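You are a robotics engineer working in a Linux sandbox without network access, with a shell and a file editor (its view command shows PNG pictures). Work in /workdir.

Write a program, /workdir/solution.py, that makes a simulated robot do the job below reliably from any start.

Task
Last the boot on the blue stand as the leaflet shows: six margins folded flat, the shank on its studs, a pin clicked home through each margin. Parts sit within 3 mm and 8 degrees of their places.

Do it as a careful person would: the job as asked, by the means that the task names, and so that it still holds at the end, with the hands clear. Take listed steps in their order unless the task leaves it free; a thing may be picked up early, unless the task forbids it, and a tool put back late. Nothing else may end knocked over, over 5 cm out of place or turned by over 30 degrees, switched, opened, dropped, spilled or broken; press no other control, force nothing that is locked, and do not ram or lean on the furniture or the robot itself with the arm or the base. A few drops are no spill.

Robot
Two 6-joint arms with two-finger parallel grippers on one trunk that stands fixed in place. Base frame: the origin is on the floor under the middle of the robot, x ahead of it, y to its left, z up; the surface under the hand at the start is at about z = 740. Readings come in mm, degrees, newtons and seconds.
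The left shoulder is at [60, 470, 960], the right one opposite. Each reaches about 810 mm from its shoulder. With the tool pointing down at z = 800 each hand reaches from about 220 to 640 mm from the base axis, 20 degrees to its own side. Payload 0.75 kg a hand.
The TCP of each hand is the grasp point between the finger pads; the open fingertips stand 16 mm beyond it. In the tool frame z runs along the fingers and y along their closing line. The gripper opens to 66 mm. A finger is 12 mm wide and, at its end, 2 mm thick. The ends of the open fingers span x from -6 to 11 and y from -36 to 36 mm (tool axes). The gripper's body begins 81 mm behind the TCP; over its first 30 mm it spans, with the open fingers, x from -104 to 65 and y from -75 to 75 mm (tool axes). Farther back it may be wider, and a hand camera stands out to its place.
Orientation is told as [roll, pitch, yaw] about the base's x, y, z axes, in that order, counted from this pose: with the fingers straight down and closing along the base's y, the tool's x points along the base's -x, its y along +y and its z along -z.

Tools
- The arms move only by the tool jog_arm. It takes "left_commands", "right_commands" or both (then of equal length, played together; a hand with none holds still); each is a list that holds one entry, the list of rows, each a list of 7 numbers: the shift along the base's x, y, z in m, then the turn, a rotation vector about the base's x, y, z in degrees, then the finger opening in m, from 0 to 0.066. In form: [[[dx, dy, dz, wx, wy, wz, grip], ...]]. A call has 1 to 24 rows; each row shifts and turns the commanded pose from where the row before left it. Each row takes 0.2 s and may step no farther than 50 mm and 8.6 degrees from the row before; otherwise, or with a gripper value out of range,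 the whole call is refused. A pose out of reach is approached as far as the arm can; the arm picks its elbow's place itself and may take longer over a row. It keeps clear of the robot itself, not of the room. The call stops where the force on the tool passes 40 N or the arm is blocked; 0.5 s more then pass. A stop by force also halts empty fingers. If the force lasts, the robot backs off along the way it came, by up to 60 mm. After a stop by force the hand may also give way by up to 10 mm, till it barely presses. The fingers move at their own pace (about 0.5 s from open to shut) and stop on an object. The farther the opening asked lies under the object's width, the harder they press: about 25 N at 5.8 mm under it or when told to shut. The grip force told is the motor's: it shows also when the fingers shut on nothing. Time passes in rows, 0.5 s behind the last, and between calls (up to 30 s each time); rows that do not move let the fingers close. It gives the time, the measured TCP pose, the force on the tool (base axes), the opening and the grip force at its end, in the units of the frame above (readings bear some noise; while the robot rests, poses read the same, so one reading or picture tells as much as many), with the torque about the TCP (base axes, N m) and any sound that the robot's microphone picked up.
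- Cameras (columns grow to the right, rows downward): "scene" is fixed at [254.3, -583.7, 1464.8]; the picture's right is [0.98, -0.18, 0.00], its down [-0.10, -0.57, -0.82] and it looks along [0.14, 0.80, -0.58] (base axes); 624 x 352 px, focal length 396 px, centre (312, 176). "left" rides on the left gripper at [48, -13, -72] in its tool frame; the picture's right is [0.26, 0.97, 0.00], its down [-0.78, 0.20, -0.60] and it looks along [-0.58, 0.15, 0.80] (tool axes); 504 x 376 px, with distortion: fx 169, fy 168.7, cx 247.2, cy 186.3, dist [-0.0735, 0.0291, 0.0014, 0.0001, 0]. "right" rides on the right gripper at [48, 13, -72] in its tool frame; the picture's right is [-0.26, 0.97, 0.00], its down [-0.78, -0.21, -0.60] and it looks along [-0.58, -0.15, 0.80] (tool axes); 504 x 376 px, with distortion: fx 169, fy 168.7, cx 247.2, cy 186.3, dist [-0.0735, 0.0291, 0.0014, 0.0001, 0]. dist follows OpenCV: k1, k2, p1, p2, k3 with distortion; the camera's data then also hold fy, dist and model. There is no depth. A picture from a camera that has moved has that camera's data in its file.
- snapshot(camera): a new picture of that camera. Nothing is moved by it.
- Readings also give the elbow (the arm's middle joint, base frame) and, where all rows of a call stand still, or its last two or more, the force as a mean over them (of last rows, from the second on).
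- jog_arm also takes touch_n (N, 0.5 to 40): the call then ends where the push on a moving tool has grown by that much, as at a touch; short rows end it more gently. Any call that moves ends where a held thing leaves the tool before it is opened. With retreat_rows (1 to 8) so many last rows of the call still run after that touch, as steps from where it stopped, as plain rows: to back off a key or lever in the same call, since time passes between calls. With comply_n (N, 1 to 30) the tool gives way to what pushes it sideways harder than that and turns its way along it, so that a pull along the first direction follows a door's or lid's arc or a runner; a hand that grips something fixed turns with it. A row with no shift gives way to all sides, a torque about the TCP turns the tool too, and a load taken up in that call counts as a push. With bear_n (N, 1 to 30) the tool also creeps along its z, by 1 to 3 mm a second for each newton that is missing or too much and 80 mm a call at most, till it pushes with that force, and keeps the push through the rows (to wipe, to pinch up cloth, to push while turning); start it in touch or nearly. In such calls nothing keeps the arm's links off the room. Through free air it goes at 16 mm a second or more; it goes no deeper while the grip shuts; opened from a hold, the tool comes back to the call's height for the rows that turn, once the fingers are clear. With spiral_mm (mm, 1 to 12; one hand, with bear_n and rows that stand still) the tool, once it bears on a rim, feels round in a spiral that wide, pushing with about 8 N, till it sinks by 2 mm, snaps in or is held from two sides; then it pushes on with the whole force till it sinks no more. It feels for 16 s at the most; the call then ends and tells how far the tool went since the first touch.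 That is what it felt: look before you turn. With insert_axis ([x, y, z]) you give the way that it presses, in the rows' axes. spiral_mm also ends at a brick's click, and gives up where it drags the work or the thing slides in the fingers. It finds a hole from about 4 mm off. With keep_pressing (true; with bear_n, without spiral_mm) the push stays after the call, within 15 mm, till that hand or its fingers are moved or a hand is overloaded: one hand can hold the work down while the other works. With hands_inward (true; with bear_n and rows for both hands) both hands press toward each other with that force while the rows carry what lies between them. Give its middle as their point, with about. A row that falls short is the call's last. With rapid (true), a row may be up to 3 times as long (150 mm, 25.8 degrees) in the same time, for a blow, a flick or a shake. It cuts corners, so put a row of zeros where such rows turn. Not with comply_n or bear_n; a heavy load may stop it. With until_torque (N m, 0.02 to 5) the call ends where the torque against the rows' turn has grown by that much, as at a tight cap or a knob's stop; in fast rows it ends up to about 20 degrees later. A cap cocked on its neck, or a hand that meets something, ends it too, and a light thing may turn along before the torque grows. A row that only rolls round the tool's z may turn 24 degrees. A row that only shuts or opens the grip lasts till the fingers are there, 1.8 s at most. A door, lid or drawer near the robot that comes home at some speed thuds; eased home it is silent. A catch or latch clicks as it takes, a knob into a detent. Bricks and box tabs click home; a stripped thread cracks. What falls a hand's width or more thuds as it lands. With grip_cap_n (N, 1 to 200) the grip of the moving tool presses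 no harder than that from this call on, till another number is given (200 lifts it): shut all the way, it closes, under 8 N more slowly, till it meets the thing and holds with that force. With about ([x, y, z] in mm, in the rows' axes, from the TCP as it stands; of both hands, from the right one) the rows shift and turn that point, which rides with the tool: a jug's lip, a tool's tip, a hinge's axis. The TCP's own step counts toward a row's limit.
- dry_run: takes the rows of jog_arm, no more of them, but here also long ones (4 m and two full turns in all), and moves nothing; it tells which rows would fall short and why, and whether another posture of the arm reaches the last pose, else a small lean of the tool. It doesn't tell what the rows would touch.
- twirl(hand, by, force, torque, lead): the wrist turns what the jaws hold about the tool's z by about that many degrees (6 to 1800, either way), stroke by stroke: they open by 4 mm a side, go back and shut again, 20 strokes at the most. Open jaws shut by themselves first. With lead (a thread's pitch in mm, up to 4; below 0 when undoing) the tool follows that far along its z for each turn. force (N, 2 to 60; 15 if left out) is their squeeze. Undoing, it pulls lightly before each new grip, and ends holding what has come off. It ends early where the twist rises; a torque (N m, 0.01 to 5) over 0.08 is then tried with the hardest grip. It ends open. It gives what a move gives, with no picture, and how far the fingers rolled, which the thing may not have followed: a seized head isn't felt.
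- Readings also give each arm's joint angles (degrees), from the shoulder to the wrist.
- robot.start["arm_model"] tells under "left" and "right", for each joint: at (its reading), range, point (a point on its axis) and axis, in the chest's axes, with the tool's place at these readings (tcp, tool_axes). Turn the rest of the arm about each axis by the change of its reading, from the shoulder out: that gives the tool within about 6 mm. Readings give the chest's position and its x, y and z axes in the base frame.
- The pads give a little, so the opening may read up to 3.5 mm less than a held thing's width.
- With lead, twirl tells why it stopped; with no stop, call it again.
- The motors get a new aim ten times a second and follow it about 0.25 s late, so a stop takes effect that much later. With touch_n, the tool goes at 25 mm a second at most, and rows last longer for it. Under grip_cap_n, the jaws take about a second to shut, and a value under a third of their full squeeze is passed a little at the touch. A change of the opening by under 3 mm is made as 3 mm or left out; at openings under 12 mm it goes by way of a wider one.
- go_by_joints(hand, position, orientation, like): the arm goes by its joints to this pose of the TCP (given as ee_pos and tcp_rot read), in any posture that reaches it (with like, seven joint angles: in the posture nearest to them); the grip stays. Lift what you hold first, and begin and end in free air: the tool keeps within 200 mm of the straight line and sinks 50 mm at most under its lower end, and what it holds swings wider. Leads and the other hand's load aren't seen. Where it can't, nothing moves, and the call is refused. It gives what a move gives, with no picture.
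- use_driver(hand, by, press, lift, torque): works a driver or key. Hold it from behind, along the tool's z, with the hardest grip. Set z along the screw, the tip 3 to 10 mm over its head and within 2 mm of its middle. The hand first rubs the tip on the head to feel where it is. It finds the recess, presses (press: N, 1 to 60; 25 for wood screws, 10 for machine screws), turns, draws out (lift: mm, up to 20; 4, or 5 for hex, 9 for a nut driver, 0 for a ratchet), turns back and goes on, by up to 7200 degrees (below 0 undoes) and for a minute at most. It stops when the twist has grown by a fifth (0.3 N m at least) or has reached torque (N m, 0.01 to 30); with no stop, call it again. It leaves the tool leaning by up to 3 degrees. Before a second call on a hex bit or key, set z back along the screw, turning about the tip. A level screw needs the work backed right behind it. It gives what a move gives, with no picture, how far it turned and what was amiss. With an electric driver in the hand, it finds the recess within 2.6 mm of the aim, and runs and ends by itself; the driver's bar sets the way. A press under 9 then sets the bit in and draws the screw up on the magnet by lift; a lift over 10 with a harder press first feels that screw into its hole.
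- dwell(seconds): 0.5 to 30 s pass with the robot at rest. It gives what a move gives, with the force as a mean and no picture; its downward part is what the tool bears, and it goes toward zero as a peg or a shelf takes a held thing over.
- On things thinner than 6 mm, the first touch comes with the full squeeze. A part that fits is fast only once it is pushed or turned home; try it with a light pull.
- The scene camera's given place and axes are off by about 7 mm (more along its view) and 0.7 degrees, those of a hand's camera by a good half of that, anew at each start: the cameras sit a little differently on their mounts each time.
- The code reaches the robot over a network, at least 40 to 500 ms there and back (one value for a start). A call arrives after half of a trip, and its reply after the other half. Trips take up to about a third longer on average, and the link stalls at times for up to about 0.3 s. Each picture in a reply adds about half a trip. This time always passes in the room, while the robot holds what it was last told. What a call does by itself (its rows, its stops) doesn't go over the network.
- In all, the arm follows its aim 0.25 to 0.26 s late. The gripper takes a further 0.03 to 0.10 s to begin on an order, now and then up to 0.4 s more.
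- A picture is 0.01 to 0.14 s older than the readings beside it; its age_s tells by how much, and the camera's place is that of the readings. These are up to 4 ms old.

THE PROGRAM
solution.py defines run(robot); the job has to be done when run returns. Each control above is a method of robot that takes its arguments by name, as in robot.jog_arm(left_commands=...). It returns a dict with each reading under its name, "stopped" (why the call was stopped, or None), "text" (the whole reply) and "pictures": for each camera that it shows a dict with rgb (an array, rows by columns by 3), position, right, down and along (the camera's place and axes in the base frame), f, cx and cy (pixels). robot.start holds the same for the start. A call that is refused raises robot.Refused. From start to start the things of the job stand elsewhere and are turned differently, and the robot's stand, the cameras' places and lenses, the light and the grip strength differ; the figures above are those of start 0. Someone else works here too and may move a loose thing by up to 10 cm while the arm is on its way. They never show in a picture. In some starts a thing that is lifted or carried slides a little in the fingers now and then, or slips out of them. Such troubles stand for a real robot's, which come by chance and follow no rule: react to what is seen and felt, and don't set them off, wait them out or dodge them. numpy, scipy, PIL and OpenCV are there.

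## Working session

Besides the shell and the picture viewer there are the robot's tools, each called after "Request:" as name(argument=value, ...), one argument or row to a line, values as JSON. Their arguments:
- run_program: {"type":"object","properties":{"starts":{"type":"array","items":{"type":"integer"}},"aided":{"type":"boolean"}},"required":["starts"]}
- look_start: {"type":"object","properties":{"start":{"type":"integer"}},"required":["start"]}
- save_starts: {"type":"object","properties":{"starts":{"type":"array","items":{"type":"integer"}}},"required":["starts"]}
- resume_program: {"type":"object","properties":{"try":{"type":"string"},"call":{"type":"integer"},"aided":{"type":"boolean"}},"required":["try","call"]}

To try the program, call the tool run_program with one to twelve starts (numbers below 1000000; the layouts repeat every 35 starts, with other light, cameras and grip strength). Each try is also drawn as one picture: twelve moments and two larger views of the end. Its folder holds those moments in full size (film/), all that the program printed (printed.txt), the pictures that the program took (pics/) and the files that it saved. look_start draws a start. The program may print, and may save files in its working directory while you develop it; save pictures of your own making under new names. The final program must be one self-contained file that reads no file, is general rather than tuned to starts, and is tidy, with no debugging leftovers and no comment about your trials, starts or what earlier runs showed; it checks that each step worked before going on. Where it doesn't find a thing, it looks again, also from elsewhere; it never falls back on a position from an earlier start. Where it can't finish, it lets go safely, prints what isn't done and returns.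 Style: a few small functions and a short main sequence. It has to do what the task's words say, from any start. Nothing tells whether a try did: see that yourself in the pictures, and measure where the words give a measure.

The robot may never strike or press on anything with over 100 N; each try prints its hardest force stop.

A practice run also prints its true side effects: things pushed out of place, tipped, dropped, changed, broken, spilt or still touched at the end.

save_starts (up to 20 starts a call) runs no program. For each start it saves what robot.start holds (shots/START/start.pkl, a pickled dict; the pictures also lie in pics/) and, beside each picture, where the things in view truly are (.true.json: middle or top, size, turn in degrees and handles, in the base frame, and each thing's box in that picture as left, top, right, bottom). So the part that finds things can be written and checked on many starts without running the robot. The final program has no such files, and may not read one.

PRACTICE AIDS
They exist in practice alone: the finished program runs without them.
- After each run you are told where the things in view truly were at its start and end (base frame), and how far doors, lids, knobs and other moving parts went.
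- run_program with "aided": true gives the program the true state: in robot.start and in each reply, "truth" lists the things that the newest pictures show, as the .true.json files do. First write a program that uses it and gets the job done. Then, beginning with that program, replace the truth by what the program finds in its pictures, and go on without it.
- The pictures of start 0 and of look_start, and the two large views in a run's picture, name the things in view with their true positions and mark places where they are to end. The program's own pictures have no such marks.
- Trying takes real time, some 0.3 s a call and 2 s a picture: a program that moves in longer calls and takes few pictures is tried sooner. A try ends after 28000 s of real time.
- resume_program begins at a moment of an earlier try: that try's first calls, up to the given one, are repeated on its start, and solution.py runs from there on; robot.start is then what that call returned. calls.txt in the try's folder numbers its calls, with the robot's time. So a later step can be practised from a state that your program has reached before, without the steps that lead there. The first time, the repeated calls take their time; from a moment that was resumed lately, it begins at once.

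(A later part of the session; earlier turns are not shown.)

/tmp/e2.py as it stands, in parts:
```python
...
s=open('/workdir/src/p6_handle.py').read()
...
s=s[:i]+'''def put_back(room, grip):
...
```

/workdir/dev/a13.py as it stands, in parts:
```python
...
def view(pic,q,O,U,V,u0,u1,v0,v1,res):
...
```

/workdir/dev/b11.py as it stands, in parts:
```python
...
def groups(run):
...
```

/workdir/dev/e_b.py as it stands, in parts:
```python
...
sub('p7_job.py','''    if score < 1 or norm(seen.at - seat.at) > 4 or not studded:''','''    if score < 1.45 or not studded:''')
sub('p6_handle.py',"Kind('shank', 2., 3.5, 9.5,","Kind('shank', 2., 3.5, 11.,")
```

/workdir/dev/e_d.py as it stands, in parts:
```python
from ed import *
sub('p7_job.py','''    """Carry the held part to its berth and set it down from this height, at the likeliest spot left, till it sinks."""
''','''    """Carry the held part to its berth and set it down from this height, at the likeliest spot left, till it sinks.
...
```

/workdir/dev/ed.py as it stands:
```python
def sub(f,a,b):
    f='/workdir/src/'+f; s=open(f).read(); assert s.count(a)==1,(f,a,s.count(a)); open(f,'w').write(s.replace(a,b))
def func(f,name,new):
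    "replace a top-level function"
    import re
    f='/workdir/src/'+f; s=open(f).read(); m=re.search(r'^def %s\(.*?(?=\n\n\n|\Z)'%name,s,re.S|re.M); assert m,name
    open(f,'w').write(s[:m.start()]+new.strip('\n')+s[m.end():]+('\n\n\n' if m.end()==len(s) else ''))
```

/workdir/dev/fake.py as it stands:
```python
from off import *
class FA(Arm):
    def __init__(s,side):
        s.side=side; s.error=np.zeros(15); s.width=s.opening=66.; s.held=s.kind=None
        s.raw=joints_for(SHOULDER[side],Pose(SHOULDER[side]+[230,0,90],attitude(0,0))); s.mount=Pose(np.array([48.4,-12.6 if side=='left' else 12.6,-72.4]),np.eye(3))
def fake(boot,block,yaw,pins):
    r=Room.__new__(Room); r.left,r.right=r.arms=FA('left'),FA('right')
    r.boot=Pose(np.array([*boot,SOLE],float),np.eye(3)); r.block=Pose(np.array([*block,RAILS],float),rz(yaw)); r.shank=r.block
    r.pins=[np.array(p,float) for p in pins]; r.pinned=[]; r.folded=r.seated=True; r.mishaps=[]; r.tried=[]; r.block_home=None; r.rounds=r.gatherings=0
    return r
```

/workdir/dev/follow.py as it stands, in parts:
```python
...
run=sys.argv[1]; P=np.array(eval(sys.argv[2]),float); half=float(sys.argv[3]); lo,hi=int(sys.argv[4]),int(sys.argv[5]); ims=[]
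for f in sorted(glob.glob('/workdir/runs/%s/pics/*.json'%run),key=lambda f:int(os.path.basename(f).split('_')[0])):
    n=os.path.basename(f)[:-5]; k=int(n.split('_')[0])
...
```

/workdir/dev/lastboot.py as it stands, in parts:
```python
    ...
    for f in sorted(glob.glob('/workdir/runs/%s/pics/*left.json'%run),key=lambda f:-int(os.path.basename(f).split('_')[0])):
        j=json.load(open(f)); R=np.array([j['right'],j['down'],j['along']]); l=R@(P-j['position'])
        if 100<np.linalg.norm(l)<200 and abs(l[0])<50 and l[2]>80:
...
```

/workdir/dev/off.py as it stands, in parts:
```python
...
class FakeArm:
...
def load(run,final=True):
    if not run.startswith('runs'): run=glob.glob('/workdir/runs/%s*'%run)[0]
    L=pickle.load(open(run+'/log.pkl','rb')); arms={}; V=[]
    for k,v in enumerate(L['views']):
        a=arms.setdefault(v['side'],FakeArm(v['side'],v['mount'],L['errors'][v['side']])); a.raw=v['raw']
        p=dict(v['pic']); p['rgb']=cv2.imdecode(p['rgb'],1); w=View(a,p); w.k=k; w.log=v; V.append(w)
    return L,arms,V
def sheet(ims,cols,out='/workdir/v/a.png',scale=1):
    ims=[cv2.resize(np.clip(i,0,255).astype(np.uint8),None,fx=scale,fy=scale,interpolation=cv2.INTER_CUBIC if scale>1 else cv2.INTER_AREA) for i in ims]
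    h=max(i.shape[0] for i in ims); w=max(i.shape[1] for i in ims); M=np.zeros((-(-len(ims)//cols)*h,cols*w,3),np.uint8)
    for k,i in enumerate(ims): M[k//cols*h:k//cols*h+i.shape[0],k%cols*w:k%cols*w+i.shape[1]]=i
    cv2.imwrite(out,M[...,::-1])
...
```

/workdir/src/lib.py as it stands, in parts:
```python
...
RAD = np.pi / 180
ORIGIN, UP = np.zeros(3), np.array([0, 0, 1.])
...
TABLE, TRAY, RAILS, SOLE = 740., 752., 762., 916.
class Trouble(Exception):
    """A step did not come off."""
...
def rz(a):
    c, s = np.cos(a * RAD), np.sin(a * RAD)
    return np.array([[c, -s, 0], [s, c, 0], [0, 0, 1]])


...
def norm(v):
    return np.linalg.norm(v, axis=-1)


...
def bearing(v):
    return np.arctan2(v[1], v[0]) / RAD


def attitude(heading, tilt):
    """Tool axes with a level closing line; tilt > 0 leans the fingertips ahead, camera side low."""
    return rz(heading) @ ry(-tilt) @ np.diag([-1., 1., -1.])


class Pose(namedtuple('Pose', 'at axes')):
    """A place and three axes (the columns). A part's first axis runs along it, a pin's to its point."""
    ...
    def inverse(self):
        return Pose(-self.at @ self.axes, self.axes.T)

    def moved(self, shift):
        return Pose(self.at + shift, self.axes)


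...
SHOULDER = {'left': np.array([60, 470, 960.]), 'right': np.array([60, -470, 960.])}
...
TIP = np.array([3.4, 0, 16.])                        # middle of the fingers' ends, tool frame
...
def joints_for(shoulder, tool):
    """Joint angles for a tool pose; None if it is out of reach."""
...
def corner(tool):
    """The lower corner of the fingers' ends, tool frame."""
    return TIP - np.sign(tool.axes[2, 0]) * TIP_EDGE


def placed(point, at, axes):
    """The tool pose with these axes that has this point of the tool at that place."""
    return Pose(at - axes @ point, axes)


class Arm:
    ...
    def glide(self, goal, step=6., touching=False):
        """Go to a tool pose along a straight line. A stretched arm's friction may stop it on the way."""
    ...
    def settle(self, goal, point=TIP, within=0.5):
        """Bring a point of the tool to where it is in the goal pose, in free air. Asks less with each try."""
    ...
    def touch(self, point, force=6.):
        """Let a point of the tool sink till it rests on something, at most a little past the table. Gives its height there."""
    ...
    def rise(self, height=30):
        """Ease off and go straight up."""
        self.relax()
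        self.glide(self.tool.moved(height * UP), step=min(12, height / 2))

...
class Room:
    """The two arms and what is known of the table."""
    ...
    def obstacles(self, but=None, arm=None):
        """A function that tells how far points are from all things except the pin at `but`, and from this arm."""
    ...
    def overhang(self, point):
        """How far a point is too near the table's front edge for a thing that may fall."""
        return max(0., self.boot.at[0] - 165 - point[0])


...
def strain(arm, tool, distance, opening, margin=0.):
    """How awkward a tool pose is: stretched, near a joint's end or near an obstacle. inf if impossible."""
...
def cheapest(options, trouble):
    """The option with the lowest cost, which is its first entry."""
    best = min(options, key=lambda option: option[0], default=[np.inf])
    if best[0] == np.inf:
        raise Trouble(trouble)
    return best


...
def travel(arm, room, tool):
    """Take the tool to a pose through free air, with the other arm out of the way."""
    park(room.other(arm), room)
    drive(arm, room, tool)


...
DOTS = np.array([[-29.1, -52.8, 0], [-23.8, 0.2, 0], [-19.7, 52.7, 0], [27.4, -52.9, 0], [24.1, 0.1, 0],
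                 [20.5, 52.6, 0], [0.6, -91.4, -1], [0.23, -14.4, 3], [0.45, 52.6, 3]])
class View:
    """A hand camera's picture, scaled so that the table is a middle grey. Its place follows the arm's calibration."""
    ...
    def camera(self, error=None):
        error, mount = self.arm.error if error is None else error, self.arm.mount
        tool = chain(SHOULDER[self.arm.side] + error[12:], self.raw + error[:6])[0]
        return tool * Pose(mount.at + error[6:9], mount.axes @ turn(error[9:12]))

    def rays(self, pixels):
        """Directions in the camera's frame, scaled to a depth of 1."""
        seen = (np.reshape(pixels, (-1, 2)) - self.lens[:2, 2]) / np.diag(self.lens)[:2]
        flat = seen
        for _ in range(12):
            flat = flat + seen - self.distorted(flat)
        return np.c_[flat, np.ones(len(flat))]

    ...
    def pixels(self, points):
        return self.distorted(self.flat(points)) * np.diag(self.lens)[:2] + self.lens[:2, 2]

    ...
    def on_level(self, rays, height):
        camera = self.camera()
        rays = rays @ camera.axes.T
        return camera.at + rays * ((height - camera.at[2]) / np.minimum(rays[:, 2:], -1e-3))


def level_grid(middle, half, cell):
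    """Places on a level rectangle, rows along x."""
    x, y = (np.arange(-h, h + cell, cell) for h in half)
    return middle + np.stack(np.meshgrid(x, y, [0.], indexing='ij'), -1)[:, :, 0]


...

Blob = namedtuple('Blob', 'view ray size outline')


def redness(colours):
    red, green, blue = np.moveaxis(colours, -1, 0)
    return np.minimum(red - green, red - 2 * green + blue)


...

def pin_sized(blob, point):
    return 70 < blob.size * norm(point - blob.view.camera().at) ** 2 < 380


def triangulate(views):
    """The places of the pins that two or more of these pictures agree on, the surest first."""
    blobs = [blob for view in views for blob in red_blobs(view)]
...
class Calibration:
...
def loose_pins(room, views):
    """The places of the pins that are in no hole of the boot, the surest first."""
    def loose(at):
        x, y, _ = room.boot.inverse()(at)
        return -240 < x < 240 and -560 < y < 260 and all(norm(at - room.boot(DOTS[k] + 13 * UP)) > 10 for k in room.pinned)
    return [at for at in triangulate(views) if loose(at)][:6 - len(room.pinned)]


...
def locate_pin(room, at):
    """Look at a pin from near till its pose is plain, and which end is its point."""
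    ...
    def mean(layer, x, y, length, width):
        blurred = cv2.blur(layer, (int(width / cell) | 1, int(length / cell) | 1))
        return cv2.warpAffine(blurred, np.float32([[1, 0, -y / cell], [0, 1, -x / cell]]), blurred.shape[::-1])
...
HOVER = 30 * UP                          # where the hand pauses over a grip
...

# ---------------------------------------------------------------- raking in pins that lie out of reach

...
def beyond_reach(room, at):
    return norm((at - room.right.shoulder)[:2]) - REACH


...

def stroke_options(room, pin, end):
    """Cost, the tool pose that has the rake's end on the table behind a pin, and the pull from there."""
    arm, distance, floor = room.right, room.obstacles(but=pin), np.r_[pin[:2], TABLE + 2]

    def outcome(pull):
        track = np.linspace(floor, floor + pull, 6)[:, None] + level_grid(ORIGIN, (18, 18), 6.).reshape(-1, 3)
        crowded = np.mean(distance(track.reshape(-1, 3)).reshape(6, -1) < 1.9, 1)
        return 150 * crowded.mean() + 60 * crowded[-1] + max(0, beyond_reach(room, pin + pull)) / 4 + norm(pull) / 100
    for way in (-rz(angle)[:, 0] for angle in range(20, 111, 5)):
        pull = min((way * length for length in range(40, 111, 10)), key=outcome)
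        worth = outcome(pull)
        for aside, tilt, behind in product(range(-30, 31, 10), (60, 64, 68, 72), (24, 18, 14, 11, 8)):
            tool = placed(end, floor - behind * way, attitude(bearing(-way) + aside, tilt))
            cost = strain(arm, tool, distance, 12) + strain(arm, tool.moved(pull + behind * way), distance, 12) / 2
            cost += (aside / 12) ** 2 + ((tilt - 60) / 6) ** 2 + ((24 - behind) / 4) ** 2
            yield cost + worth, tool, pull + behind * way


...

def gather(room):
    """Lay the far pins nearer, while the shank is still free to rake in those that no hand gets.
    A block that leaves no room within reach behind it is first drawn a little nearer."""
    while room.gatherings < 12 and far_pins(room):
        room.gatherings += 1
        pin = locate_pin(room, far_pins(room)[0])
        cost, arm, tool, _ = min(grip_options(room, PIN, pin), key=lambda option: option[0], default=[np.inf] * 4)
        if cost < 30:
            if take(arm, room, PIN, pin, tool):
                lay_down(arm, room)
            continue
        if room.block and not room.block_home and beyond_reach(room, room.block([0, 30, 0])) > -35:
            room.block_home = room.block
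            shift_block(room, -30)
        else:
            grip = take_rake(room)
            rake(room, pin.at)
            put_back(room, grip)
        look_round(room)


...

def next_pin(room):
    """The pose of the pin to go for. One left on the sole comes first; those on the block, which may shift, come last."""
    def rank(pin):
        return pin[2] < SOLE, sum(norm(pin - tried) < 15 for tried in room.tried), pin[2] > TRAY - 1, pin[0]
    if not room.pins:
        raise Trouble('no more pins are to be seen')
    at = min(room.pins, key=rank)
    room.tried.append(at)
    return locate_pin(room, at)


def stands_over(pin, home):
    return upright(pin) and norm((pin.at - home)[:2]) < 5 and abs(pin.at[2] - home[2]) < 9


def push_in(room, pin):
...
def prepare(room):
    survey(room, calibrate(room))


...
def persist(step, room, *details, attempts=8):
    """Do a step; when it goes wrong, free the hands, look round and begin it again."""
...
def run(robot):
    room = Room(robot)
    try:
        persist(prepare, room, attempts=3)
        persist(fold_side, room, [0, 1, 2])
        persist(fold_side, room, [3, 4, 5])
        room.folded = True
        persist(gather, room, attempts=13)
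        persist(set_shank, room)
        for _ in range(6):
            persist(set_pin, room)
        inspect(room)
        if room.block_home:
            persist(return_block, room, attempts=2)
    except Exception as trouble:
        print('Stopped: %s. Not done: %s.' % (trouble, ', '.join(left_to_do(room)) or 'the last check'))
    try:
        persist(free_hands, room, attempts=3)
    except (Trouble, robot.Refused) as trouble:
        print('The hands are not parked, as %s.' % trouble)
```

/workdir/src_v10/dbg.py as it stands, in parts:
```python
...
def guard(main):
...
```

```bash
cd /workdir && cat > src/t7.py <<'E'


def main(robot):
    room = Room(robot); prepare(room)
    pickle.dump(dict(errors=[a.error for a in room.arms], boot=tuple(room.boot), block=tuple(room.block), greys=[a.greys for a in room.arms], mounts=[tuple(a.mount) for a in room.arms]), open('state.pkl', 'wb'))
run = guard(main)
E
./mk.sh src/t2.py src/t7.py; sed -n '440,500p' runs/051_start1074/calls.txt | tr '\n' ';'; echo; grep -n snapshot runs/049_start1057/calls.txt | tail -130 | cut -d: -f2 | awk '{printf "%s(%s) ", $1, $2}'; cat runs/049_start1057/printed.txt | head -20
```

```text
440 791.0 s snapshot;441 796.7 s jog_arm;442 798.9 s jog_arm;443 799.0 s snapshot;444 800.1 s jog_arm;445 802.0 s jog_arm;446 803.0 s jog_arm;447 804.8 s jog_arm;448 809.6 s jog_arm;449 813.7 s jog_arm;450 813.8 s snapshot;451 817.8 s jog_arm;452 818.0 s snapshot;453 820.7 s jog_arm;454 820.9 s snapshot;455 825.0 s jog_arm;456 825.1 s snapshot;457 828.1 s jog_arm;458 828.2 s snapshot;459 830.9 s jog_arm;460 831.0 s snapshot;461 833.8 s jog_arm;462 833.9 s snapshot;463 836.0 s jog_arm;464 836.1 s snapshot;465 839.3 s jog_arm;466 839.4 s snapshot;467 845.0 s jog_arm;468 846.0 s jog_arm;469 849.7 s jog_arm;470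 849.8 s snapshot;471 852.7 s jog_arm;472 852.8 s snapshot;473 855.4 s jog_arm;474 855.5 s snapshot;475 858.0 s jog_arm;476 858.1 s snapshot;477 864.8 s jog_arm;478 867.0 s jog_arm;479 867.1 s snapshot;480 872.9 s jog_arm;481 874.5 s jog_arm;482 874.6 s snapshot;483 875.7 s jog_arm;484 877.5 s jog_arm;485 878.6 s jog_arm;486 880.4 s jog_arm;487 885.4 s jog_arm;488 889.5 s jog_arm;489 889.6 s snapshot;490 893.6 s jog_arm;491 893.7 s snapshot;492 896.5 s jog_arm;493 896.6 s snapshot;494 899.2 s jog_arm;495 899.3 s snapshot;496 902.6 s jog_arm;497 902.7 s snapshot;498 906.1 s jog_arm;499 906.2 s snapshot;500 909.7 s jog_arm;
542(955.1) 545(964.8) 548(972.6) 550(974.6) 569(1009.4) 572(1016.9) 575(1025.7) 587(1044.4) 597(1054.2) 607(1074.0) 610(1083.8) 613(1095.2) 615(1098.5) 617(1102.2) 626(1120.5) 628(1124.9) 630(1128.1) 632(1132.1) 634(1135.4) 636(1138.9) 638(1142.3) 640(1144.6) 642(1148.7) 645(1158.1) 647(1160.4) 649(1163.1) 651(1166.1) 655(1179.1) 658(1188.9) 661(1200.3) 669(1217.2) 671(1221.6) 673(1224.9) 675(1227.8) 677(1231.0) 679(1234.3) 681(1237.8) 683(1241.0) 685(1243.1) 689(1253.2) 691(1256.0) 693(1258.7) 695(1261.2) 699(1273.9) 702(1283.9) 705(1295.3) 713(1311.9) 715(1316.3) 717(1319.5) 719(1323.3) 721(1326.4) 723(1330.0) 725(1332.7) 727(1335.1) 729(1338.0) 732(1347.5) 734(1349.9) 736(1352.6) 738(1355.3) 742(1368.7) 745(1378.5) 753(1396.2) 755(1400.4) 757(1403.6) 759(1407.4) 761(1410.7) 763(1414.2) 765(1417.8) 767(1420.1) 769(1425.3) 772(1434.8) 774(1437.2) 776(1439.9) 778(1442.6) 782(1455.6) 785(1465.3) 788(1476.7) 790(1480.0) 797(1494.5) 799(1498.7) 801(1502.0) 803(1504.1) 805(1507.2) 807(1510.6) 809(1514.1) 811(1517.2) 813(1519.4) 817(1529.5) 819(1532.4) 821(1535.1) 823(1538.0) 827(1550.5) 830(1560.2) 833(1571.6) 835(1575.3) 837(1579.1) 845(1595.8) 847(1600.2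) 849(1603.4) 851(1607.4) 853(1610.7) 855(1614.3) 857(1617.6) 859(1619.9) 861(1624.3) 864(1633.8) 866(1636.2) 868(1638.9) 870(1641.7) 874(1654.6) 877(1664.5) 880(1675.9) 888(1692.5) 890(1696.9) 892(1700.2) 894(1704.0) 896(1708.2) 898(1710.9) 900(1714.5) 902(1717.6) 904(1721.2) 908(1731.3) 910(1734.4) 912(1737.0) 914(1739.7) 918(1752.7) 921(1762.4) 924(1773.8) 926(1777.2) 928(1780.9) set_pin, attempt 1: a pin is not plain to see
set_pin, attempt 1: a pin is not plain to see
set_pin, attempt 2: no hand gets a grip on the pin
set_pin, attempt 1: a pin is not plain to see
set_pin, attempt 2: no hand gets a grip on the pin
set_pin, attempt 3: no hand gets a grip on the pin
set_pin, attempt 4: no hand gets a grip on the pin
set_pin, attempt 5: no hand gets a grip on the pin
set_pin, attempt 6: a pin is not plain to see
set_pin, attempt 7: no hand gets a grip on the pin
set_pin, attempt 8: a pin is not plain to see
Stopped: a pin is not plain to see. Not done: 1 of the pins.
```

Request:
run_program(
  starts=[1074,1057],
  aided=true,
)

```text
start 1074: the program ran to its end; ended at 110 s after 57 calls; force stops 0; side effects: none; picture: runs/052_start1074/film.png
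truly, at the start (base frame, mm): steel shank middle [493.0, -70.0, 762.0], turned -90.0 degrees; red lasting pin middle [376.0, 90.0, 746.0], turned 14.0 degrees; red lasting pin middle [525.0, -78.0, 751.0], turned -30.0 degrees; red lasting pin middle [555.0, -149.0, 746.0], turned -50.0 degrees; red lasting pin middle [421.0, -202.0, 746.0], turned -106.0 degrees; red lasting pin middle [328.0, -112.0, 746.0], turned 100.0 degrees; near waist margin middle [430.0, 174.0, 926.0], turned to 75.9 degrees (shut 0.0, open 80.0); near ball margin middle [424.0, 121.0, 926.0], turned to 77.9 degrees (shut 0.0, open 80.0); near heel margin middle [434.0, 227.0, 926.0], turned to 77.1 degrees (shut 0.0, open 80.0); far waist margin middle [496.0, 174.0, 926.0], turned to 74.1 degrees (shut 0.0, open 80.0); far heel margin middle [492.0, 227.0, 926.0], turned to 74.5 degrees (shut 0.0, open 80.0); far ball margin middle [500.0, 121.0, 926.0], turned to 76.6 degrees (shut 0.0, open 80.0); pin block middle [448.0, -70.0, 750.0], turned -90.0 degrees; orange heel lift middle [460.0, -320.0, 744.0], turned -88.0 degrees; brown heel lift middle [369.0, -410.0, 744.0], turned -100.0 degrees; black top piece middle [548.0, -320.0, 744.0], turned -98.0 degrees
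truly, at the end (base frame, mm): steel shank middle [493.0, -70.0, 762.0], turned -90.0 degrees; red lasting pin middle [579.0, -30.0, 746.0], turned -88.0 degrees; red lasting pin middle [525.0, -78.0, 751.0], turned -30.0 degrees; red lasting pin middle [555.0, -149.0, 746.0], turned -50.0 degrees; red lasting pin middle [421.0, -202.0, 746.0], turned -106.0 degrees; red lasting pin middle [328.0, -112.0, 746.0], turned 100.0 degrees; orange heel lift middle [460.0, -320.0, 744.0], turned -88.0 degrees; pin block middle [448.0, -70.0, 750.0], turned -90.0 degrees; black top piece middle [548.0, -320.0, 744.0], turned -98.0 degrees; brown heel lift middle [369.0, -410.0, 744.0], turned -100.0 degrees; cream heel lift middle [550.0, -410.0, 744.0], turned -100.0 degrees; brass wing nut middle [578.0, -535.0, 750.0], turned -110.0 degrees; lasting leaflet middle [733.0, -17.0, 873.0], turned -90.0 degrees; press bar middle [338.0, -595.0, 746.0], turned -90.0 degrees
truly, parts that move: near waist margin turns from 0 (shut) to 80 (open) degrees: 75.9 at the start, 75.9 to 75.9 on the way, 75.9 at the end; near ball margin turns from 0 (shut) to 80 (open) degrees: 77.9 at the start, 77.9 to 77.9 on the way, 77.9 at the end; near heel margin turns from 0 (shut) to 80 (open) degrees: 77.1 at the start, 77.1 to 77.1 on the way, 77.1 at the end; far waist margin turns from 0 (shut) to 80 (open) degrees: 74.1 at the start, 74.1 to 74.1 on the way, 74.1 at the end; far heel margin turns from 0 (shut) to 80 (open) degrees: 74.5 at the start, 74.5 to 74.5 on the way, 74.5 at the end; far ball margin turns from 0 (shut) to 80 (open) degrees: 76.6 at the start, 76.6 to 76.6 on the way, 76.6 at the end
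.38 -0.64 -0.32] [ 0.84 -0.46  0.39 -1.36  0.26  2.41 -1.25  0.72  5.29  0.29 -0.29 -0.11 -0.25  0.59 -2.27] boot [455.6 176.5 916. ] y1 e0
[57 110s]   best_shank 10 1.03 [487.1 -68.  762. ] y-87 e0
[57 110s]   best_shank 10 0.77 [491.3 -71.8 742. ] y-87 e0
[57 110s]   best_shank 10 0.54 [434.9 201.7 921. ] y-93 e0
[57 110s] survey v26 shank [487.1 -68.  762. ] y-87 e0 block [489.8 -68.1 762. ] y-90 e0 pins [[548.0, -143.0, 746.0], [573.0, -21.0, 748.0], [418.0, -195.0, 746.0], [526.0, -77.0, 749.0], [325.0, -117.0, 747.0], [365.0, 91.0, 746.0]]
[57 110s] END real 77 s, cpu 12 s, 27 pictures

start 1057: the program ran to its end; ended at 109 s after 57 calls; force stops 0; side effects: none; picture: runs/052_start1057/film.png
truly, at the start (base frame, mm): steel shank middle [543.0, -20.0, 762.0], turned -90.0 degrees; red lasting pin middle [425.0, 85.0, 746.0], turned 159.0 degrees; red lasting pin middle [505.0, 37.0, 750.0], turned 152.0 degrees; red lasting pin middle [582.0, -171.0, 746.0], turned 27.0 degrees; red lasting pin middle [402.0, -119.0, 746.0], turned -115.0 degrees; red lasting pin middle [338.0, 95.0, 746.0], turned -78.0 degrees; red lasting pin middle [466.0, -105.0, 746.0], turned -136.0 degrees; near ball margin middle [474.0, 171.0, 926.0], turned to 77.9 degrees (shut 0.0, open 80.0); near waist margin middle [480.0, 224.0, 926.0], turned to 75.9 degrees (shut 0.0, open 80.0); near heel margin middle [484.0, 277.0, 926.0], turned to 77.1 degrees (shut 0.0, open 80.0); far ball margin middle [550.0, 171.0, 926.0], turned to 76.6 degrees (shut 0.0, open 80.0); far waist margin middle [546.0, 224.0, 926.0], turned to 74.1 degrees (shut 0.0, open 80.0); far heel margin middle [542.0, 277.0, 926.0], turned to 74.5 degrees (shut 0.0, open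 80.0); pin block middle [498.0, -20.0, 750.0], turned -90.0 degrees
truly, at the end (base frame, mm): steel shank middle [543.0, -20.0, 762.0], turned -90.0 degrees; red lasting pin middle [425.0, 85.0, 746.0], turned 159.0 degrees; red lasting pin middle [505.0, 37.0, 750.0], turned 152.0 degrees; red lasting pin middle [582.0, -171.0, 746.0], turned 27.0 degrees; red lasting pin middle [402.0, -119.0, 746.0], turned -115.0 degrees; red lasting pin middle [338.0, 95.0, 746.0], turned -78.0 degrees; red lasting pin middle [466.0, -105.0, 746.0], turned -136.0 degrees; pin block middle [498.0, -20.0, 750.0], turned -90.0 degrees; orange heel lift middle [510.0, -270.0, 744.0], turned -88.0 degrees; black top piece middle [598.0, -270.0, 744.0], turned -98.0 degrees; brown heel lift middle [419.0, -360.0, 744.0], turned -100.0 degrees; cream heel lift middle [600.0, -360.0, 744.0], turned -100.0 degrees; near heel margin middle [484.0, 277.0, 926.0], turned to 77.1 degrees (shut 0.0, open 80.0); near ball margin middle [474.0, 171.0, 926.0], turned to 77.9 degrees (shut 0.0, open 80.0); lasting leaflet middle [719.0, 97.0, 873.0], turned -95.0 degrees; far ball margin middle [550.0, 171.0, 926.0], turned to 76.6 degrees (shut 0.0, open 80.0)
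truly, parts that move: near ball margin turns from 0 (shut) to 80 (open) degrees: 77.9 at the start, 77.9 to 77.9 on the way, 77.9 at the end; near waist margin turns from 0 (shut) to 80 (open) degrees: 75.9 at the start, 75.9 to 75.9 on the way, 75.9 at the end; near heel margin turns from 0 (shut) to 80 (open) degrees: 77.1 at the start, 77.1 to 77.1 on the way, 77.1 at the end; far ball margin turns from 0 (shut) to 80 (open) degrees: 76.6 at the start, 76.6 to 76.6 on the way, 76.6 at the end; far waist margin turns from 0 (shut) to 80 (open) degrees: 74.1 at the start, 74.1 to 74.1 on the way, 74.1 at the end; far heel margin turns from 0 (shut) to 80 (open) degrees: 74.5 at the start, 74.5 to 74.5 on the way, 74.5 at the end
-0.21 -0.27  1.92] [ 0.02 -0.48  0.35  2.02 -2.77 -1.67  2.13 -0.02 -2.28  0.84 -0.03 -0.1  -0.57 -0.28 -0.08] boot [514.1 232.  916. ] y1 e0
[57 109s]   best_shank 10 1.10 [546.2 -12.6 762. ] y-87 e0
[57 109s]   best_shank 10 0.65 [ 575. -110.  742.] y-75 e0
[57 109s]   best_shank 10 0.62 [495.4 257.  921. ] y-93 e0
[57 109s] survey v26 shank [546.2 -12.6 762. ] y-87 e0 block [547.6 -12.6 762. ] y-90 e0 pins [[511.0, 51.0, 749.0], [432.0, 90.0, 747.0], [408.0, -107.0, 748.0], [583.0, -166.0, 746.0], [474.0, -94.0, 747.0], [339.0, 106.0, 748.0]]
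[57 109s] END real 78 s, cpu 13 s, 27 pictures
```

```bash
cd /workdir && cp final_v3.py solution.py && ls runs/052_start1074 runs/052_start1057 && diff -r src src_v10 | head; ls runs/*/log.pkl | wc -l; nproc
```

```text
runs/052_start1057:
calls.txt
film
film.png
log.pkl
pics
printed.txt
solution.py
state.pkl

runs/052_start1074:
calls.txt
film
film.png
log.pkl
pics
printed.txt
solution.py
state.pkl
Only in src: t7.py
184
2
```

```bash
cd /workdir/dev && cat > e11.py <<'E'
from ed import *
func('p3_see.py','red_blobs','''
def parted(outline):
    """A patch's outline, or its two parts if it has a narrower neck than a pin's waist: then two pins touch."""
    x, y = outline.T.astype(float)
    swept = np.cumsum(np.roll(x, 1) * y - np.roll(y, 1) * x)
    inside = np.triu(np.abs(swept - swept[:, None] + np.outer(y, x) - np.outer(x, y))) / 2
    stoutness = np.minimum(inside, abs(swept[-1]) / 2 - inside) / (norm(outline - outline[:, None]) ** 2 + 200)
    i, j = np.unravel_index(stoutness.argmax(), stoutness.shape)
    return [outline[i:j + 1], np.r_[outline[j:], outline[:i + 1]]] if stoutness[i, j] > NECK else [outline]


NECK = 2.


def red_outlines(view):
    """The outlines of the whole red patches, in pixels."""
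    chroma = redness(view.rgb)
    labels, _ = ndimage.label(ndimage.binary_dilation(cv2.blur(chroma / (view.rgb[..., 0] + 20), (2, 2)) > 0.3))
    for k, box in enumerate(ndimage.find_objects(labels), 1):
        if any(s.start < 2 or s.stop > n - 2 or s.stop - s.start > 130 for s, n in zip(box, labels.shape)):
            continue
        box = tuple(slice(s.start - 2, s.stop + 2) for s in box)
        patch = chroma[box] * ndimage.binary_dilation(labels[box] == k)
        cover = patch / np.maximum(cv2.dilate(patch, np.ones((5, 5))), 0.3 * patch.max() + 1)
        mask = cv2.resize(cover, None, fx=6, fy=6, interpolation=cv2.INTER_LINEAR) > 0.5
        for contour in cv2.findContours(mask.astype(np.uint8), cv2.RETR_EXTERNAL, cv2.CHAIN_APPROX_SIMPLE)[0]:
            if mask.sum() >= 36 * 5 and cv2.contourArea(contour) > mask.sum() / 4:
                for part in parted(contour[:, 0]):
                    yield (cv2.convexHull(part)[:, 0] + 0.5) / 6 - 0.5 + [box[1].start, box[0].start]


def red_blobs(view):
    """The red patches: the ray to the middle, the solid angle and the outline at a depth of 1."""
    found = []
    for outline in (view.rays(pixels)[:, :2] for pixels in red_outlines(view)):
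        m = cv2.moments((outline * 100).astype(np.float32))
        if m['m00'] > 0:
            ray = np.array([m['m10'] / m['m00'] / 100, m['m01'] / m['m00'] / 100, 1])
            found.append(Blob(view, ray, m['m00'] / 1e4 / norm(ray) ** 3, outline))
    return found
''')
E
python3 e11.py && cd .. && cat src/p[0-9]*.py > src/lib.py && cat > dev/pics.py <<'E'
# views from the saved pictures of an untraced try, with the calibration of a state file
from off import *
import json,os
def views(run,state,lo=0,hi=9999):
    S=pickle.load(open('/workdir/runs/%s/state.pkl'%state,'rb')); arms={s:FakeArm(s,S['mounts'][i],S['errors'][i]) for i,s in enumerate(('left','right'))}
    for i,a in enumerate(arms.values()): a.greys=list(S['greys'][i])
    out={}
    for f in sorted(glob.glob('/workdir/runs/%s/pics/*.json'%run),key=lambda f:int(os.path.basename(f).split('_')[0])):
        n=os.path.basename(f)[:-5]; k=int(n.split('_')[0]); side=n.split('_')[1]
        if side=='scene' or not lo<=k<=hi: continue
        j=json.load(open(f)); a=arms[side]; U,_,W=np.linalg.svd(np.array([j['right'],j['down'],j['along']]).T)
        a.raw=joints_for(SHOULDER[side],Pose(np.array(j['position']),U@W)*a.mount.inverse())
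        if a.raw is None: continue
        j['rgb']=cv2.imread(f[:-5]+'.png')[...,::-1]; v=View(a,j); v.k=k; out[k]=v
    return S,out
def crop(v,P,h=34,s=4):
    c=v.pixels(np.array(P,float)).round().astype(int); o=c-h
    im=cv2.getRectSubPix(v.rgb.clip(0,255).astype(np.uint8),(2*h+1,2*h+1),tuple(map(float,c))); im=cv2.resize(im,None,fx=s,fy=s,interpolation=cv2.INTER_CUBIC)
    for n,l in enumerate(red_outlines(v)): cv2.polylines(im,[np.int32((l-o+.5)*s)],True,[(0,255,0),(0,255,255),(255,255,0)][n%3],1)
    cv2.putText(im,str(v.k),(3,14),0,.5,(255,255,0),1); return im
E
cat > dev/h1.py <<'E'
from pics import *
S,V=views('051_start1074','052_start1074',480,760); P=np.array([533,-73,748.]); ims=[]
for k,v in V.items():
    p=v.pixels(P)
    if 20<p[0]<484 and 10<p[1]<270 and norm(v.camera().at-P)<400 and v.arm.side=='right': ims.append(crop(v,P,30,3))
print(len(ims)); sheet(ims[:28],7)
E
cd dev && python3 h1.py
```

```text
32
```

View /workdir/v/a.png

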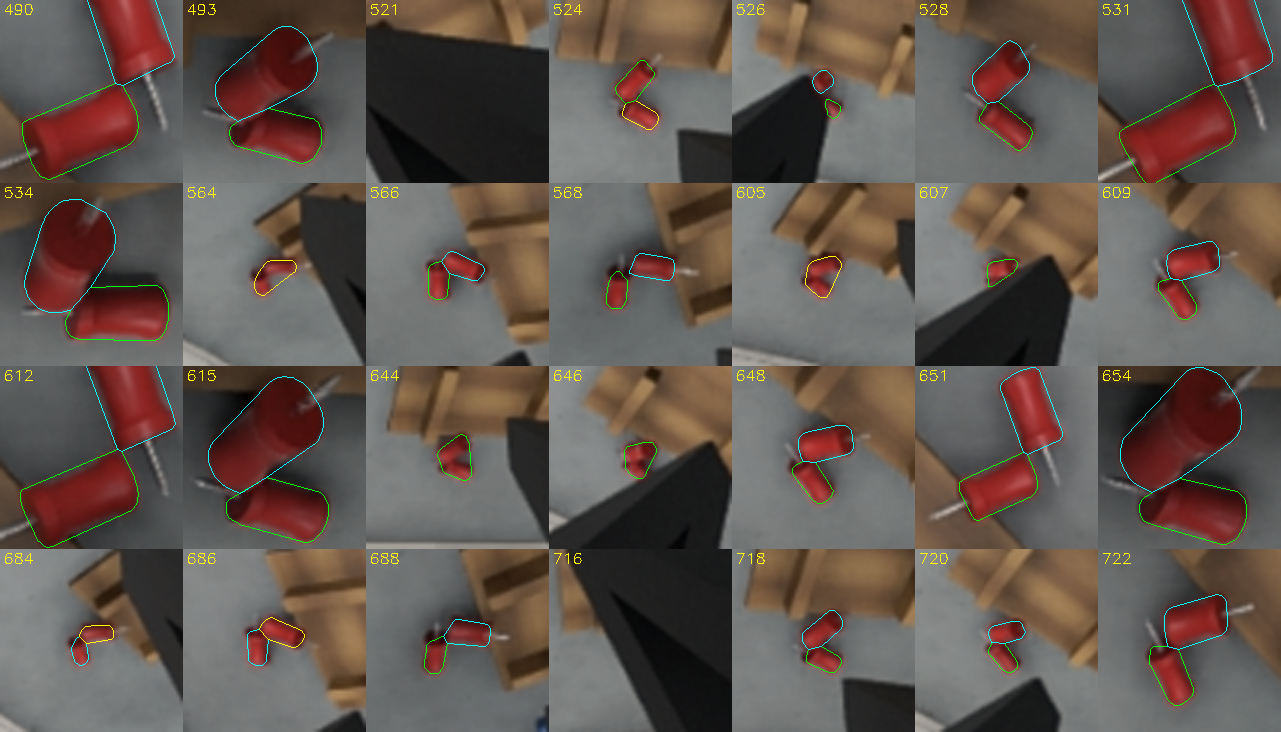

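```bash
cd /workdir/dev && cat > h2.py <<'E'
from pics import *
import time
_p=lib.parted; REC=[]
def parted(o):
    x,y=o.T.astype(float); sw=np.cumsum(np.roll(x,1)*y-np.roll(y,1)*x); ins=np.triu(np.abs(sw-sw[:,None]+np.outer(y,x)-np.outer(x,y)))/2
    st=np.minimum(ins,abs(sw[-1])/2-ins)/(norm(o-o[:,None])**2+200); REC.append((st.max(),abs(sw[-1])/72,len(o))); return _p(o)
lib.parted=parted
ims=[]; allr=[]; t=time.time(); n=0
for run in sorted(glob.glob('/workdir/runs/048*')+glob.glob('/workdir/runs/050*')):
    L,arms,V=load(run.split('/')[-1])
    for v in V:
        if v.log['by'].split('<')[0]!='look': continue
        n+=1; REC.clear(); O=list(red_outlines(v)); k=0
        for st,area,m in list(REC):
            allr.append((st,area,m))
            if st>lib.NECK:
                c=np.vstack(O[k:k+2]).mean(0).round().astype(int); h=30; s=2
                im=cv2.resize(cv2.getRectSubPix(v.rgb.clip(0,255).astype(np.uint8),(2*h+1,2*h+1),tuple(map(float,c))),None,fx=s,fy=s,interpolation=cv2.INTER_CUBIC)
                for l,col in zip(O[k:k+2],[(0,255,0),(0,255,255)]): cv2.polylines(im,[np.int32((l-c+h+.5)*s)],True,col,1)
                cv2.putText(im,'%.1f'%st,(3,14),0,.5,(255,255,0),1); ims.append((st,im)); k+=1
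            k+=1
A=np.array(allr); print(n,'views',len(A),'patches',len(ims),'split','%.0f s'%(time.time()-t),'max points',A[:,2].max())
print(np.histogram(A[:,0],[0,.5,.75,1,1.25,1.5,1.75,2,2.5,3,5,100]))
rng=np.random.default_rng(0); sheet([ims[i][1] for i in rng.permutation(len(ims))[:70]],10)
E
timeout 560 python3 h2.py
```

```text
1030 views 6711 patches 305 split 25 s max points 965.0
(array([2129, 1214, 1147, 1194,  423,  197,  102,  129,   57,   88,   31]), array([  0.  ,   0.5 ,   0.75,   1.  ,   1.25,   1.5 ,   1.75,   2.  ,   2.5 ,   3.  ,   5.  , 100.  ]))
```

View /workdir/v/a.png

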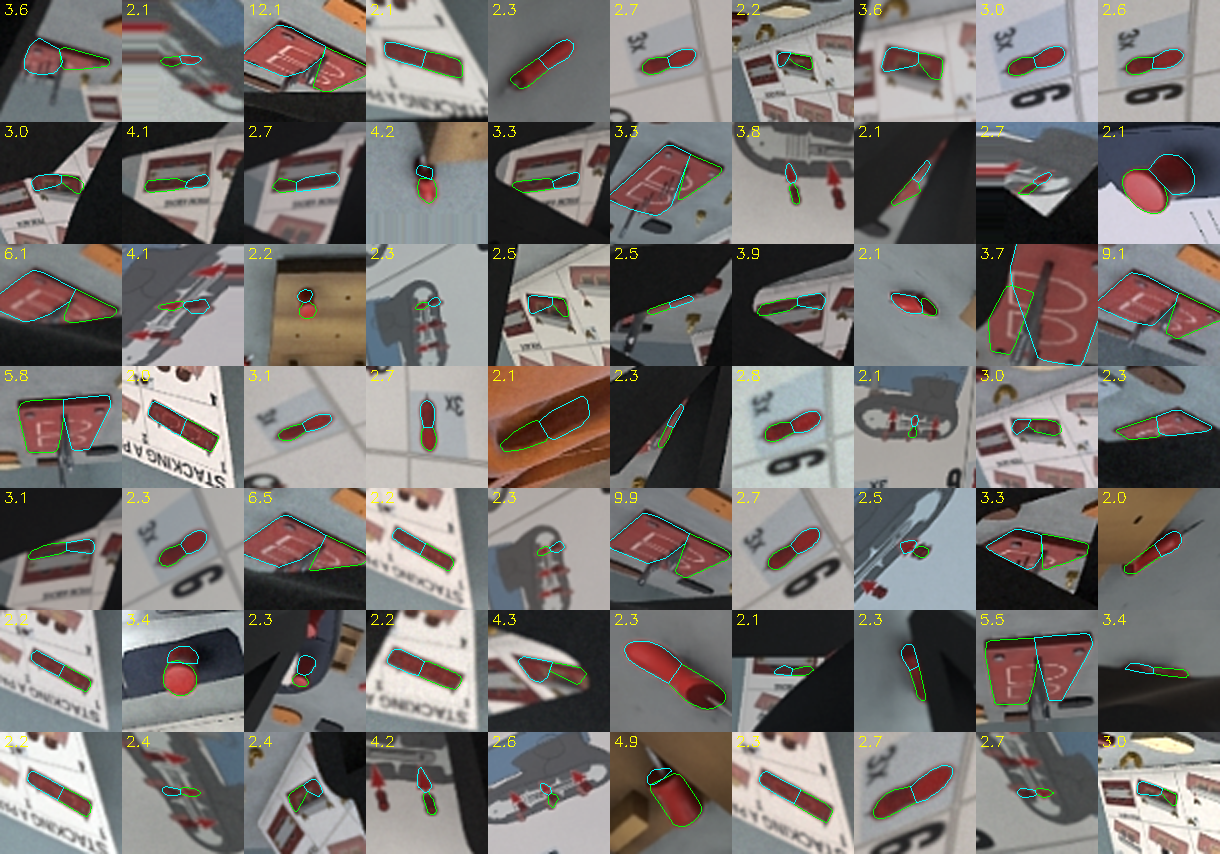

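```bash
cd /workdir && cp src_v10/p3_see.py src/p3_see.py && cd dev && cat > e12.py <<'E'
from ed import *
sub('p3_see.py',"""Blob = namedtuple('Blob', 'view ray size outline')
""","""# A red patch: the ray to its middle, its solid angle, its outline at a depth of 1 and, for the half of a patch,
# the solid angle of the whole.
Blob = namedtuple('Blob', 'view ray size outline whole')
""")
func('p3_see.py','red_blobs','''
def red_contours(view):
    """The contours of the red patches that lie wholly in the picture, in pixels."""
    chroma = redness(view.rgb)
    labels, _ = ndimage.label(ndimage.binary_dilation(cv2.blur(chroma / (view.rgb[..., 0] + 20), (2, 2)) > 0.3))
    for k, box in enumerate(ndimage.find_objects(labels), 1):
        if any(s.start < 2 or s.stop > n - 2 or s.stop - s.start > 130 for s, n in zip(box, labels.shape)):
            continue
        box = tuple(slice(s.start - 2, s.stop + 2) for s in box)
        patch = chroma[box] * ndimage.binary_dilation(labels[box] == k)
        cover = patch / np.maximum(cv2.dilate(patch, np.ones((5, 5))), 0.3 * patch.max() + 1)
        mask = cv2.resize(cover, None, fx=6, fy=6, interpolation=cv2.INTER_LINEAR) > 0.5
        for contour in cv2.findContours(mask.astype(np.uint8), cv2.RETR_EXTERNAL, cv2.CHAIN_APPROX_SIMPLE)[0]:
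            if cv2.contourArea(contour) > max(36 * 4, mask.sum() / 4):
                yield np.float32((contour[:, 0] + 0.5) / 6 - 0.5 + [box[1].start, box[0].start])


def halves(contour):
    """The parts of a contour to either side of its narrowest neck."""
    x, y = (contour - contour.mean(0)).T
    swept = np.cumsum(np.roll(x, 1) * y - np.roll(y, 1) * x)
    cut_off = np.triu(np.abs(swept - swept[:, None] + np.outer(y, x) - np.outer(x, y)))
    worth = np.minimum(cut_off, abs(swept[-1]) - cut_off) / (norm(contour - contour[:, None]) ** 2 + 5)
    i, j = np.unravel_index(worth.argmax(), worth.shape)
    return [contour[i:j + 1], np.r_[contour[j:], contour[:i + 1]]] if worth[i, j] > 0.5 else []


def blob_in(view, contour, whole=np.inf):
    outline = view.rays(cv2.convexHull(contour))[:, :2]
    m = cv2.moments((outline * 100).astype(np.float32))
    ray = np.r_[np.array([m['m10'], m['m01']]) / max(m['m00'], 1e-9) / 100, 1]
    return Blob(view, ray, m['m00'] / 1e4 / norm(ray) ** 3, outline, whole)


def red_blobs(view):
    """The red patches that may be a pin's head. Pins that touch show as one patch, so the halves of each count too."""
    found = []
    for contour in red_contours(view):
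        whole = blob_in(view, contour)
        parts = [blob_in(view, half, whole.size) for half in halves(contour)]
        found += [whole] + [part for part in parts if pin_sized(part, view.on_level(part.ray[None], TABLE + 8)[0])]
    return found
''')
func('p3_see.py','pin_sized','''
def pin_sized(blob, point):
    """Whether a patch fits a pin's head at this place; a half does only if the whole is too big for one."""
    scale = norm(point - blob.view.camera().at) ** 2
    return 70 < blob.size * scale < 380 < blob.whole * scale
''')
E
python3 e12.py && cd .. && cat src/p[0-9]*.py > src/lib.py && cp final_v3.py dev/old.py && cat > dev/h3.py <<'E'
# old against new pin survey on logged tries
from off import *
import old,time,re
from itertools import groupby
runs=[r for pat in sys.argv[1:] for r in sorted(glob.glob('/workdir/runs/%s*'%pat))]; n=0; T=[0,0]
class R: pass
for run in runs:
    try: L,arms,V=load(run.split('/')[-1])
    except Exception as e: continue
    if 'boot' not in L: continue
    room=R(); room.boot=Pose(*L['boot'])
    ov=[v.k for v in V if 'overviews' in v.log['by']]; groups=[[k for _,k in g] for _,g in groupby(enumerate(ov),lambda t:t[1]-t[0])]
    for g in groups:
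        sets=[g[:6],g] if g is groups[0] else [list(range(g[0]-3,g[0]))+g]
        for s in sets:
            W=[V[k] for k in s]; tr=[t['centre'] for k in s for t in V[k].log['truth'] or [] if 'lasting pin' in t['name']]
            room.pinned=[k for k in range(6) if any(abs(c[2]-923)<2 and norm((c-room.boot(DOTS[k]))[:2])<16 for c in np.array(tr).reshape(-1,3))]
            t=time.time(); a=old.loose_pins(room,W); T[0]+=time.time()-t; t=time.time(); b=loose_pins(room,W); T[1]+=time.time()-t; n+=1
            def d(p): return min(norm(np.array(tr)-p)).round()
            oa=[(p.round().tolist(),d(p)) for p in a if not any(norm(p-q)<2.5 for q in b)]; ob=[(p.round().tolist(),d(p)) for p in b if not any(norm(p-q)<2.5 for q in a)]
            if oa or ob: print(run[-14:],s[0],len(s),'pinned',len(room.pinned),'old',len(a),oa,'new',len(b),ob,flush=True)
print(n,'surveys',T)
E
cd dev && timeout 570 python3 h3.py 048 050 047 046 045 044
```

```text
/050_start1056 11 6 pinned 0 old 6 [([537.0, -151.0, 746.0], np.float64(1.0))] new 6 [([536.0, -149.0, 747.0], np.float64(2.0))]
/046_start1049 13 10 pinned 0 old 6 [([333.0, -19.0, 748.0], np.float64(17.0))] new 6 [([451.0, -417.0, 870.0], np.float64(201.0))]
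83 surveys [14.305124282836914, 27.588131189346313]
```

```bash
cd /workdir/dev && cat > e13.py <<'E'
from ed import *
func('p6_handle.py','stroke_options','''
def best_pull(room, pin, way):
    """The cost and the pull along this way that brings a pin over clear ground to a roomy spot within reach."""
    distance, floor = room.obstacles(but=pin), np.r_[pin[:2], TABLE + 2]

    def outcome(pull):
        track = np.linspace(floor, floor + pull, 6)[:, None] + level_grid(ORIGIN, (18, 18), 6.).reshape(-1, 3)
        crowded = np.mean(distance(track.reshape(-1, 3)).reshape(6, -1) < 1.9, 1)
        return (150 * crowded.mean() + 60 * crowded[-1] + max(0, beyond_reach(room, pin + pull)) / 4
                + room.overhang(pin + pull) + norm(pull) / 100)
    pull = min((way * length for length in range(40, 111, 10)), key=outcome)
    return outcome(pull), pull


def stroke_options(room, pin, end):
    """Cost, the tool pose that has the rake's end on the table behind a pin, and the pull from there."""
    arm, distance, floor = room.right, room.obstacles(but=pin), np.r_[pin[:2], TABLE + 2]
    for way in (-rz(angle)[:, 0] for angle in range(20, 111, 5)):
        worth, pull = best_pull(room, pin, way)
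        for aside, tilt, behind in product(range(-30, 31, 10), (60, 64, 68, 72), (24, 18, 14, 11, 8)):
            tool = placed(end, floor - behind * way, attitude(bearing(-way) + aside, tilt))
            cost = strain(arm, tool, distance, 12) + strain(arm, tool.moved(pull + behind * way), distance, 12) / 2
            cost += (aside / 12) ** 2 + ((tilt - 60) / 6) ** 2 + ((24 - behind) / 4) ** 2
            yield cost + worth, tool, pull + behind * way
''')
sub('p6_handle.py','''def gather(room):''','''def sweep_options(room, pin):
    """Cost, arm, the tool pose that has the fingertips just over the table behind a pin, and the push from there."""
    everything, distance, floor = room.obstacles(), room.obstacles(but=pin), np.r_[pin[:2], TABLE + 3]
    for track in map(rz, range(0, 360, 15)):
        worth, pull = best_pull(room, pin, track[:, 0])
        for arm, behind, aside, heading, tilt in product(room.arms, (28, 20), (-4, 0, 4), range(-180, 180, 20), range(-45, 46, 15)):
            axes, push = attitude(heading, tilt), pull + (behind - 12) * track[:, 0]
            tool = placed(corner(Pose(ORIGIN, axes)), floor + track @ [-behind, aside, 0], axes)
            cost = strain(arm, tool, everything, 7)
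            if cost < 60:
                cost += max(strain(arm, tool.moved(shift), distance, 7) for shift in [HOVER, *np.linspace(push / 5, push, 5)])
                yield worth + cost + (aside / 2) ** 2 + ((28 - behind) / 4) ** 2 + (tilt / 30) ** 2, arm, tool, push


def sweep(room, pin):
    """Push a pin away from what it lies against, with the fingers nearly shut."""
    _, arm, tool, push = cheapest(sweep_options(room, pin), 'no hand gets behind the pin')
    arm.opening = 7.
    travel(arm, room, tool.moved(HOVER))
    arm.glide(tool.moved(12 * UP))
    arm.settle(tool.moved(12 * UP))
    arm.glide(tool, step=3, touching=True)
    arm.glide(tool.moved(push), step=2, touching=True)
    arm.rise()


def gather(room):''')
sub('p6_handle.py','raking in pins that lie out of reach','pins that lie out of reach or wedged')
func('p7_job.py','next_pin','''
def next_pin(room):
    """The pose of the pin to go for. One left on the sole comes first; those on the block, which may shift, come last.
    One that has twice been gone for in vain is swept to open ground."""
    def tries(pin):
        return sum(norm(pin - tried) < 15 for tried in room.tried)
    if not room.pins:
        raise Trouble('no more pins are to be seen')
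    at = min(room.pins, key=lambda pin: (pin[2] < SOLE, tries(pin), pin[2] > TRAY - 1, pin[0]))
    room.tried.append(at)
    if tries(at) % 3 == 0 and at[2] < RAILS - 5:
        sweep(room, at)
        raise Trouble('a pin has been swept to open ground')
    return locate_pin(room, at)
''')
sub('p7_job.py','persist(set_pin, room)','persist(set_pin, room, attempts=12)')
E
python3 e13.py && cd .. && cat src/p[0-9]*.py > src/lib.py && cat > dev/h4.py <<'E'
from fake import *
import time
def att(t): return 'h%.0f t%.0f' % (bearing(np.cross(t.axes[:, 1], UP)), np.arcsin(np.clip(-t.axes[2, 0], -1, 1)) / RAD)
def show(r,pin):
    t=time.time(); O=sorted(sweep_options(r,np.array(pin,float)),key=lambda o:o[0]); print(pin,len(O),'%.0f s'%(time.time()-t))
    for c,arm,tool,push in O[:3]: print('   %.1f'%c,arm.side,att(tool),tool(TIP).round(),push.round())
r=fake((513.5,224),(543,-20),-90,[(531,69,746)]); show(r,(531,69,746))
r=fake((463.5,174),(493,-70),-90,[(525,-78,751),(549,-77,746)]); show(r,(525,-78,751)); show(r,(549,-77,746))
r=fake((513.5,224),(543,-20),-90,[(505,8,752)]); show(r,(505,8,752))
r=fake((513.5,224),(543,-20),-90,[(459,120,746)]); show(r,(459,120,746))
r=fake((413.5,224),(443,-20),-90,[(468,110,746)]); show(r,(468,110,746))
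r=fake((413.5,224),(443,-20),-90,[(280,0,746)]); show(r,(280,0,746))
E
cd dev && python3 h4.py
```

```text
(531, 69, 746) 747 3 s
   70.4 right h40 t45 [554.  67. 746.] [-118.    0.    0.]
   inf left h-180 t-45 [506.  65. 746.] [86.  0.  0.]
   inf left h-180 t-30 [507.  65. 745.] [86.  0.  0.]
(525, -78, 751) 3510 6 s
   43.8 right h0 t30 [533. -50. 745.] [  -0. -126.    0.]
   44.5 right h20 t30 [533. -49. 745.] [  -0. -126.    0.]
   46.6 right h-180 t-30 [533. -50. 745.] [  -0. -126.    0.]
(549, -77, 746) 3064 5 s
   2.6 right h40 t30 [545. -47. 745.] [ 14. -54.   0.]
   2.7 right h40 t30 [538. -50. 745.] [ 28. -48.   0.]
   2.7 right h60 t30 [537. -49. 745.] [ 28. -48.   0.]
(505, 8, 752) 1035 3 s
   164.5 right h40 t30 [508.  39. 745.] [  -0. -126.    0.]
   166.0 right h60 t30 [507.  40. 745.] [  -0. -126.    0.]
   171.7 right h20 t30 [520. -17. 745.] [-17.  64.   0.]
(459, 120, 746) 1942 5 s
   44.3 left h-180 t-45 [464. 140. 746.] [-20. -75.   0.]
   44.8 left h0 t45 [464. 140. 746.] [-20. -75.   0.]
   47.7 left h-160 t-45 [464. 142. 746.] [-20. -75.   0.]
(468, 110, 746) 84 3 s
   inf left h-120 t-30 [469.  93. 745.] [25. 95.  0.]
   inf right h80 t45 [467.  93. 746.] [25. 95.  0.]
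   inf left h-120 t45 [470.  79. 746.] [ 0. 56.  0.]
(280, 0, 746) 18241 26 s
   0.5 right h-40 t-0 [300. -20. 743.] [-40.  40.   0.]
   0.5 right h-60 t-0 [300. -20. 743.] [-40.  40.   0.]
   0.5 right h-20 t-0 [300. -20. 743.] [-40.  40.   0.]
```

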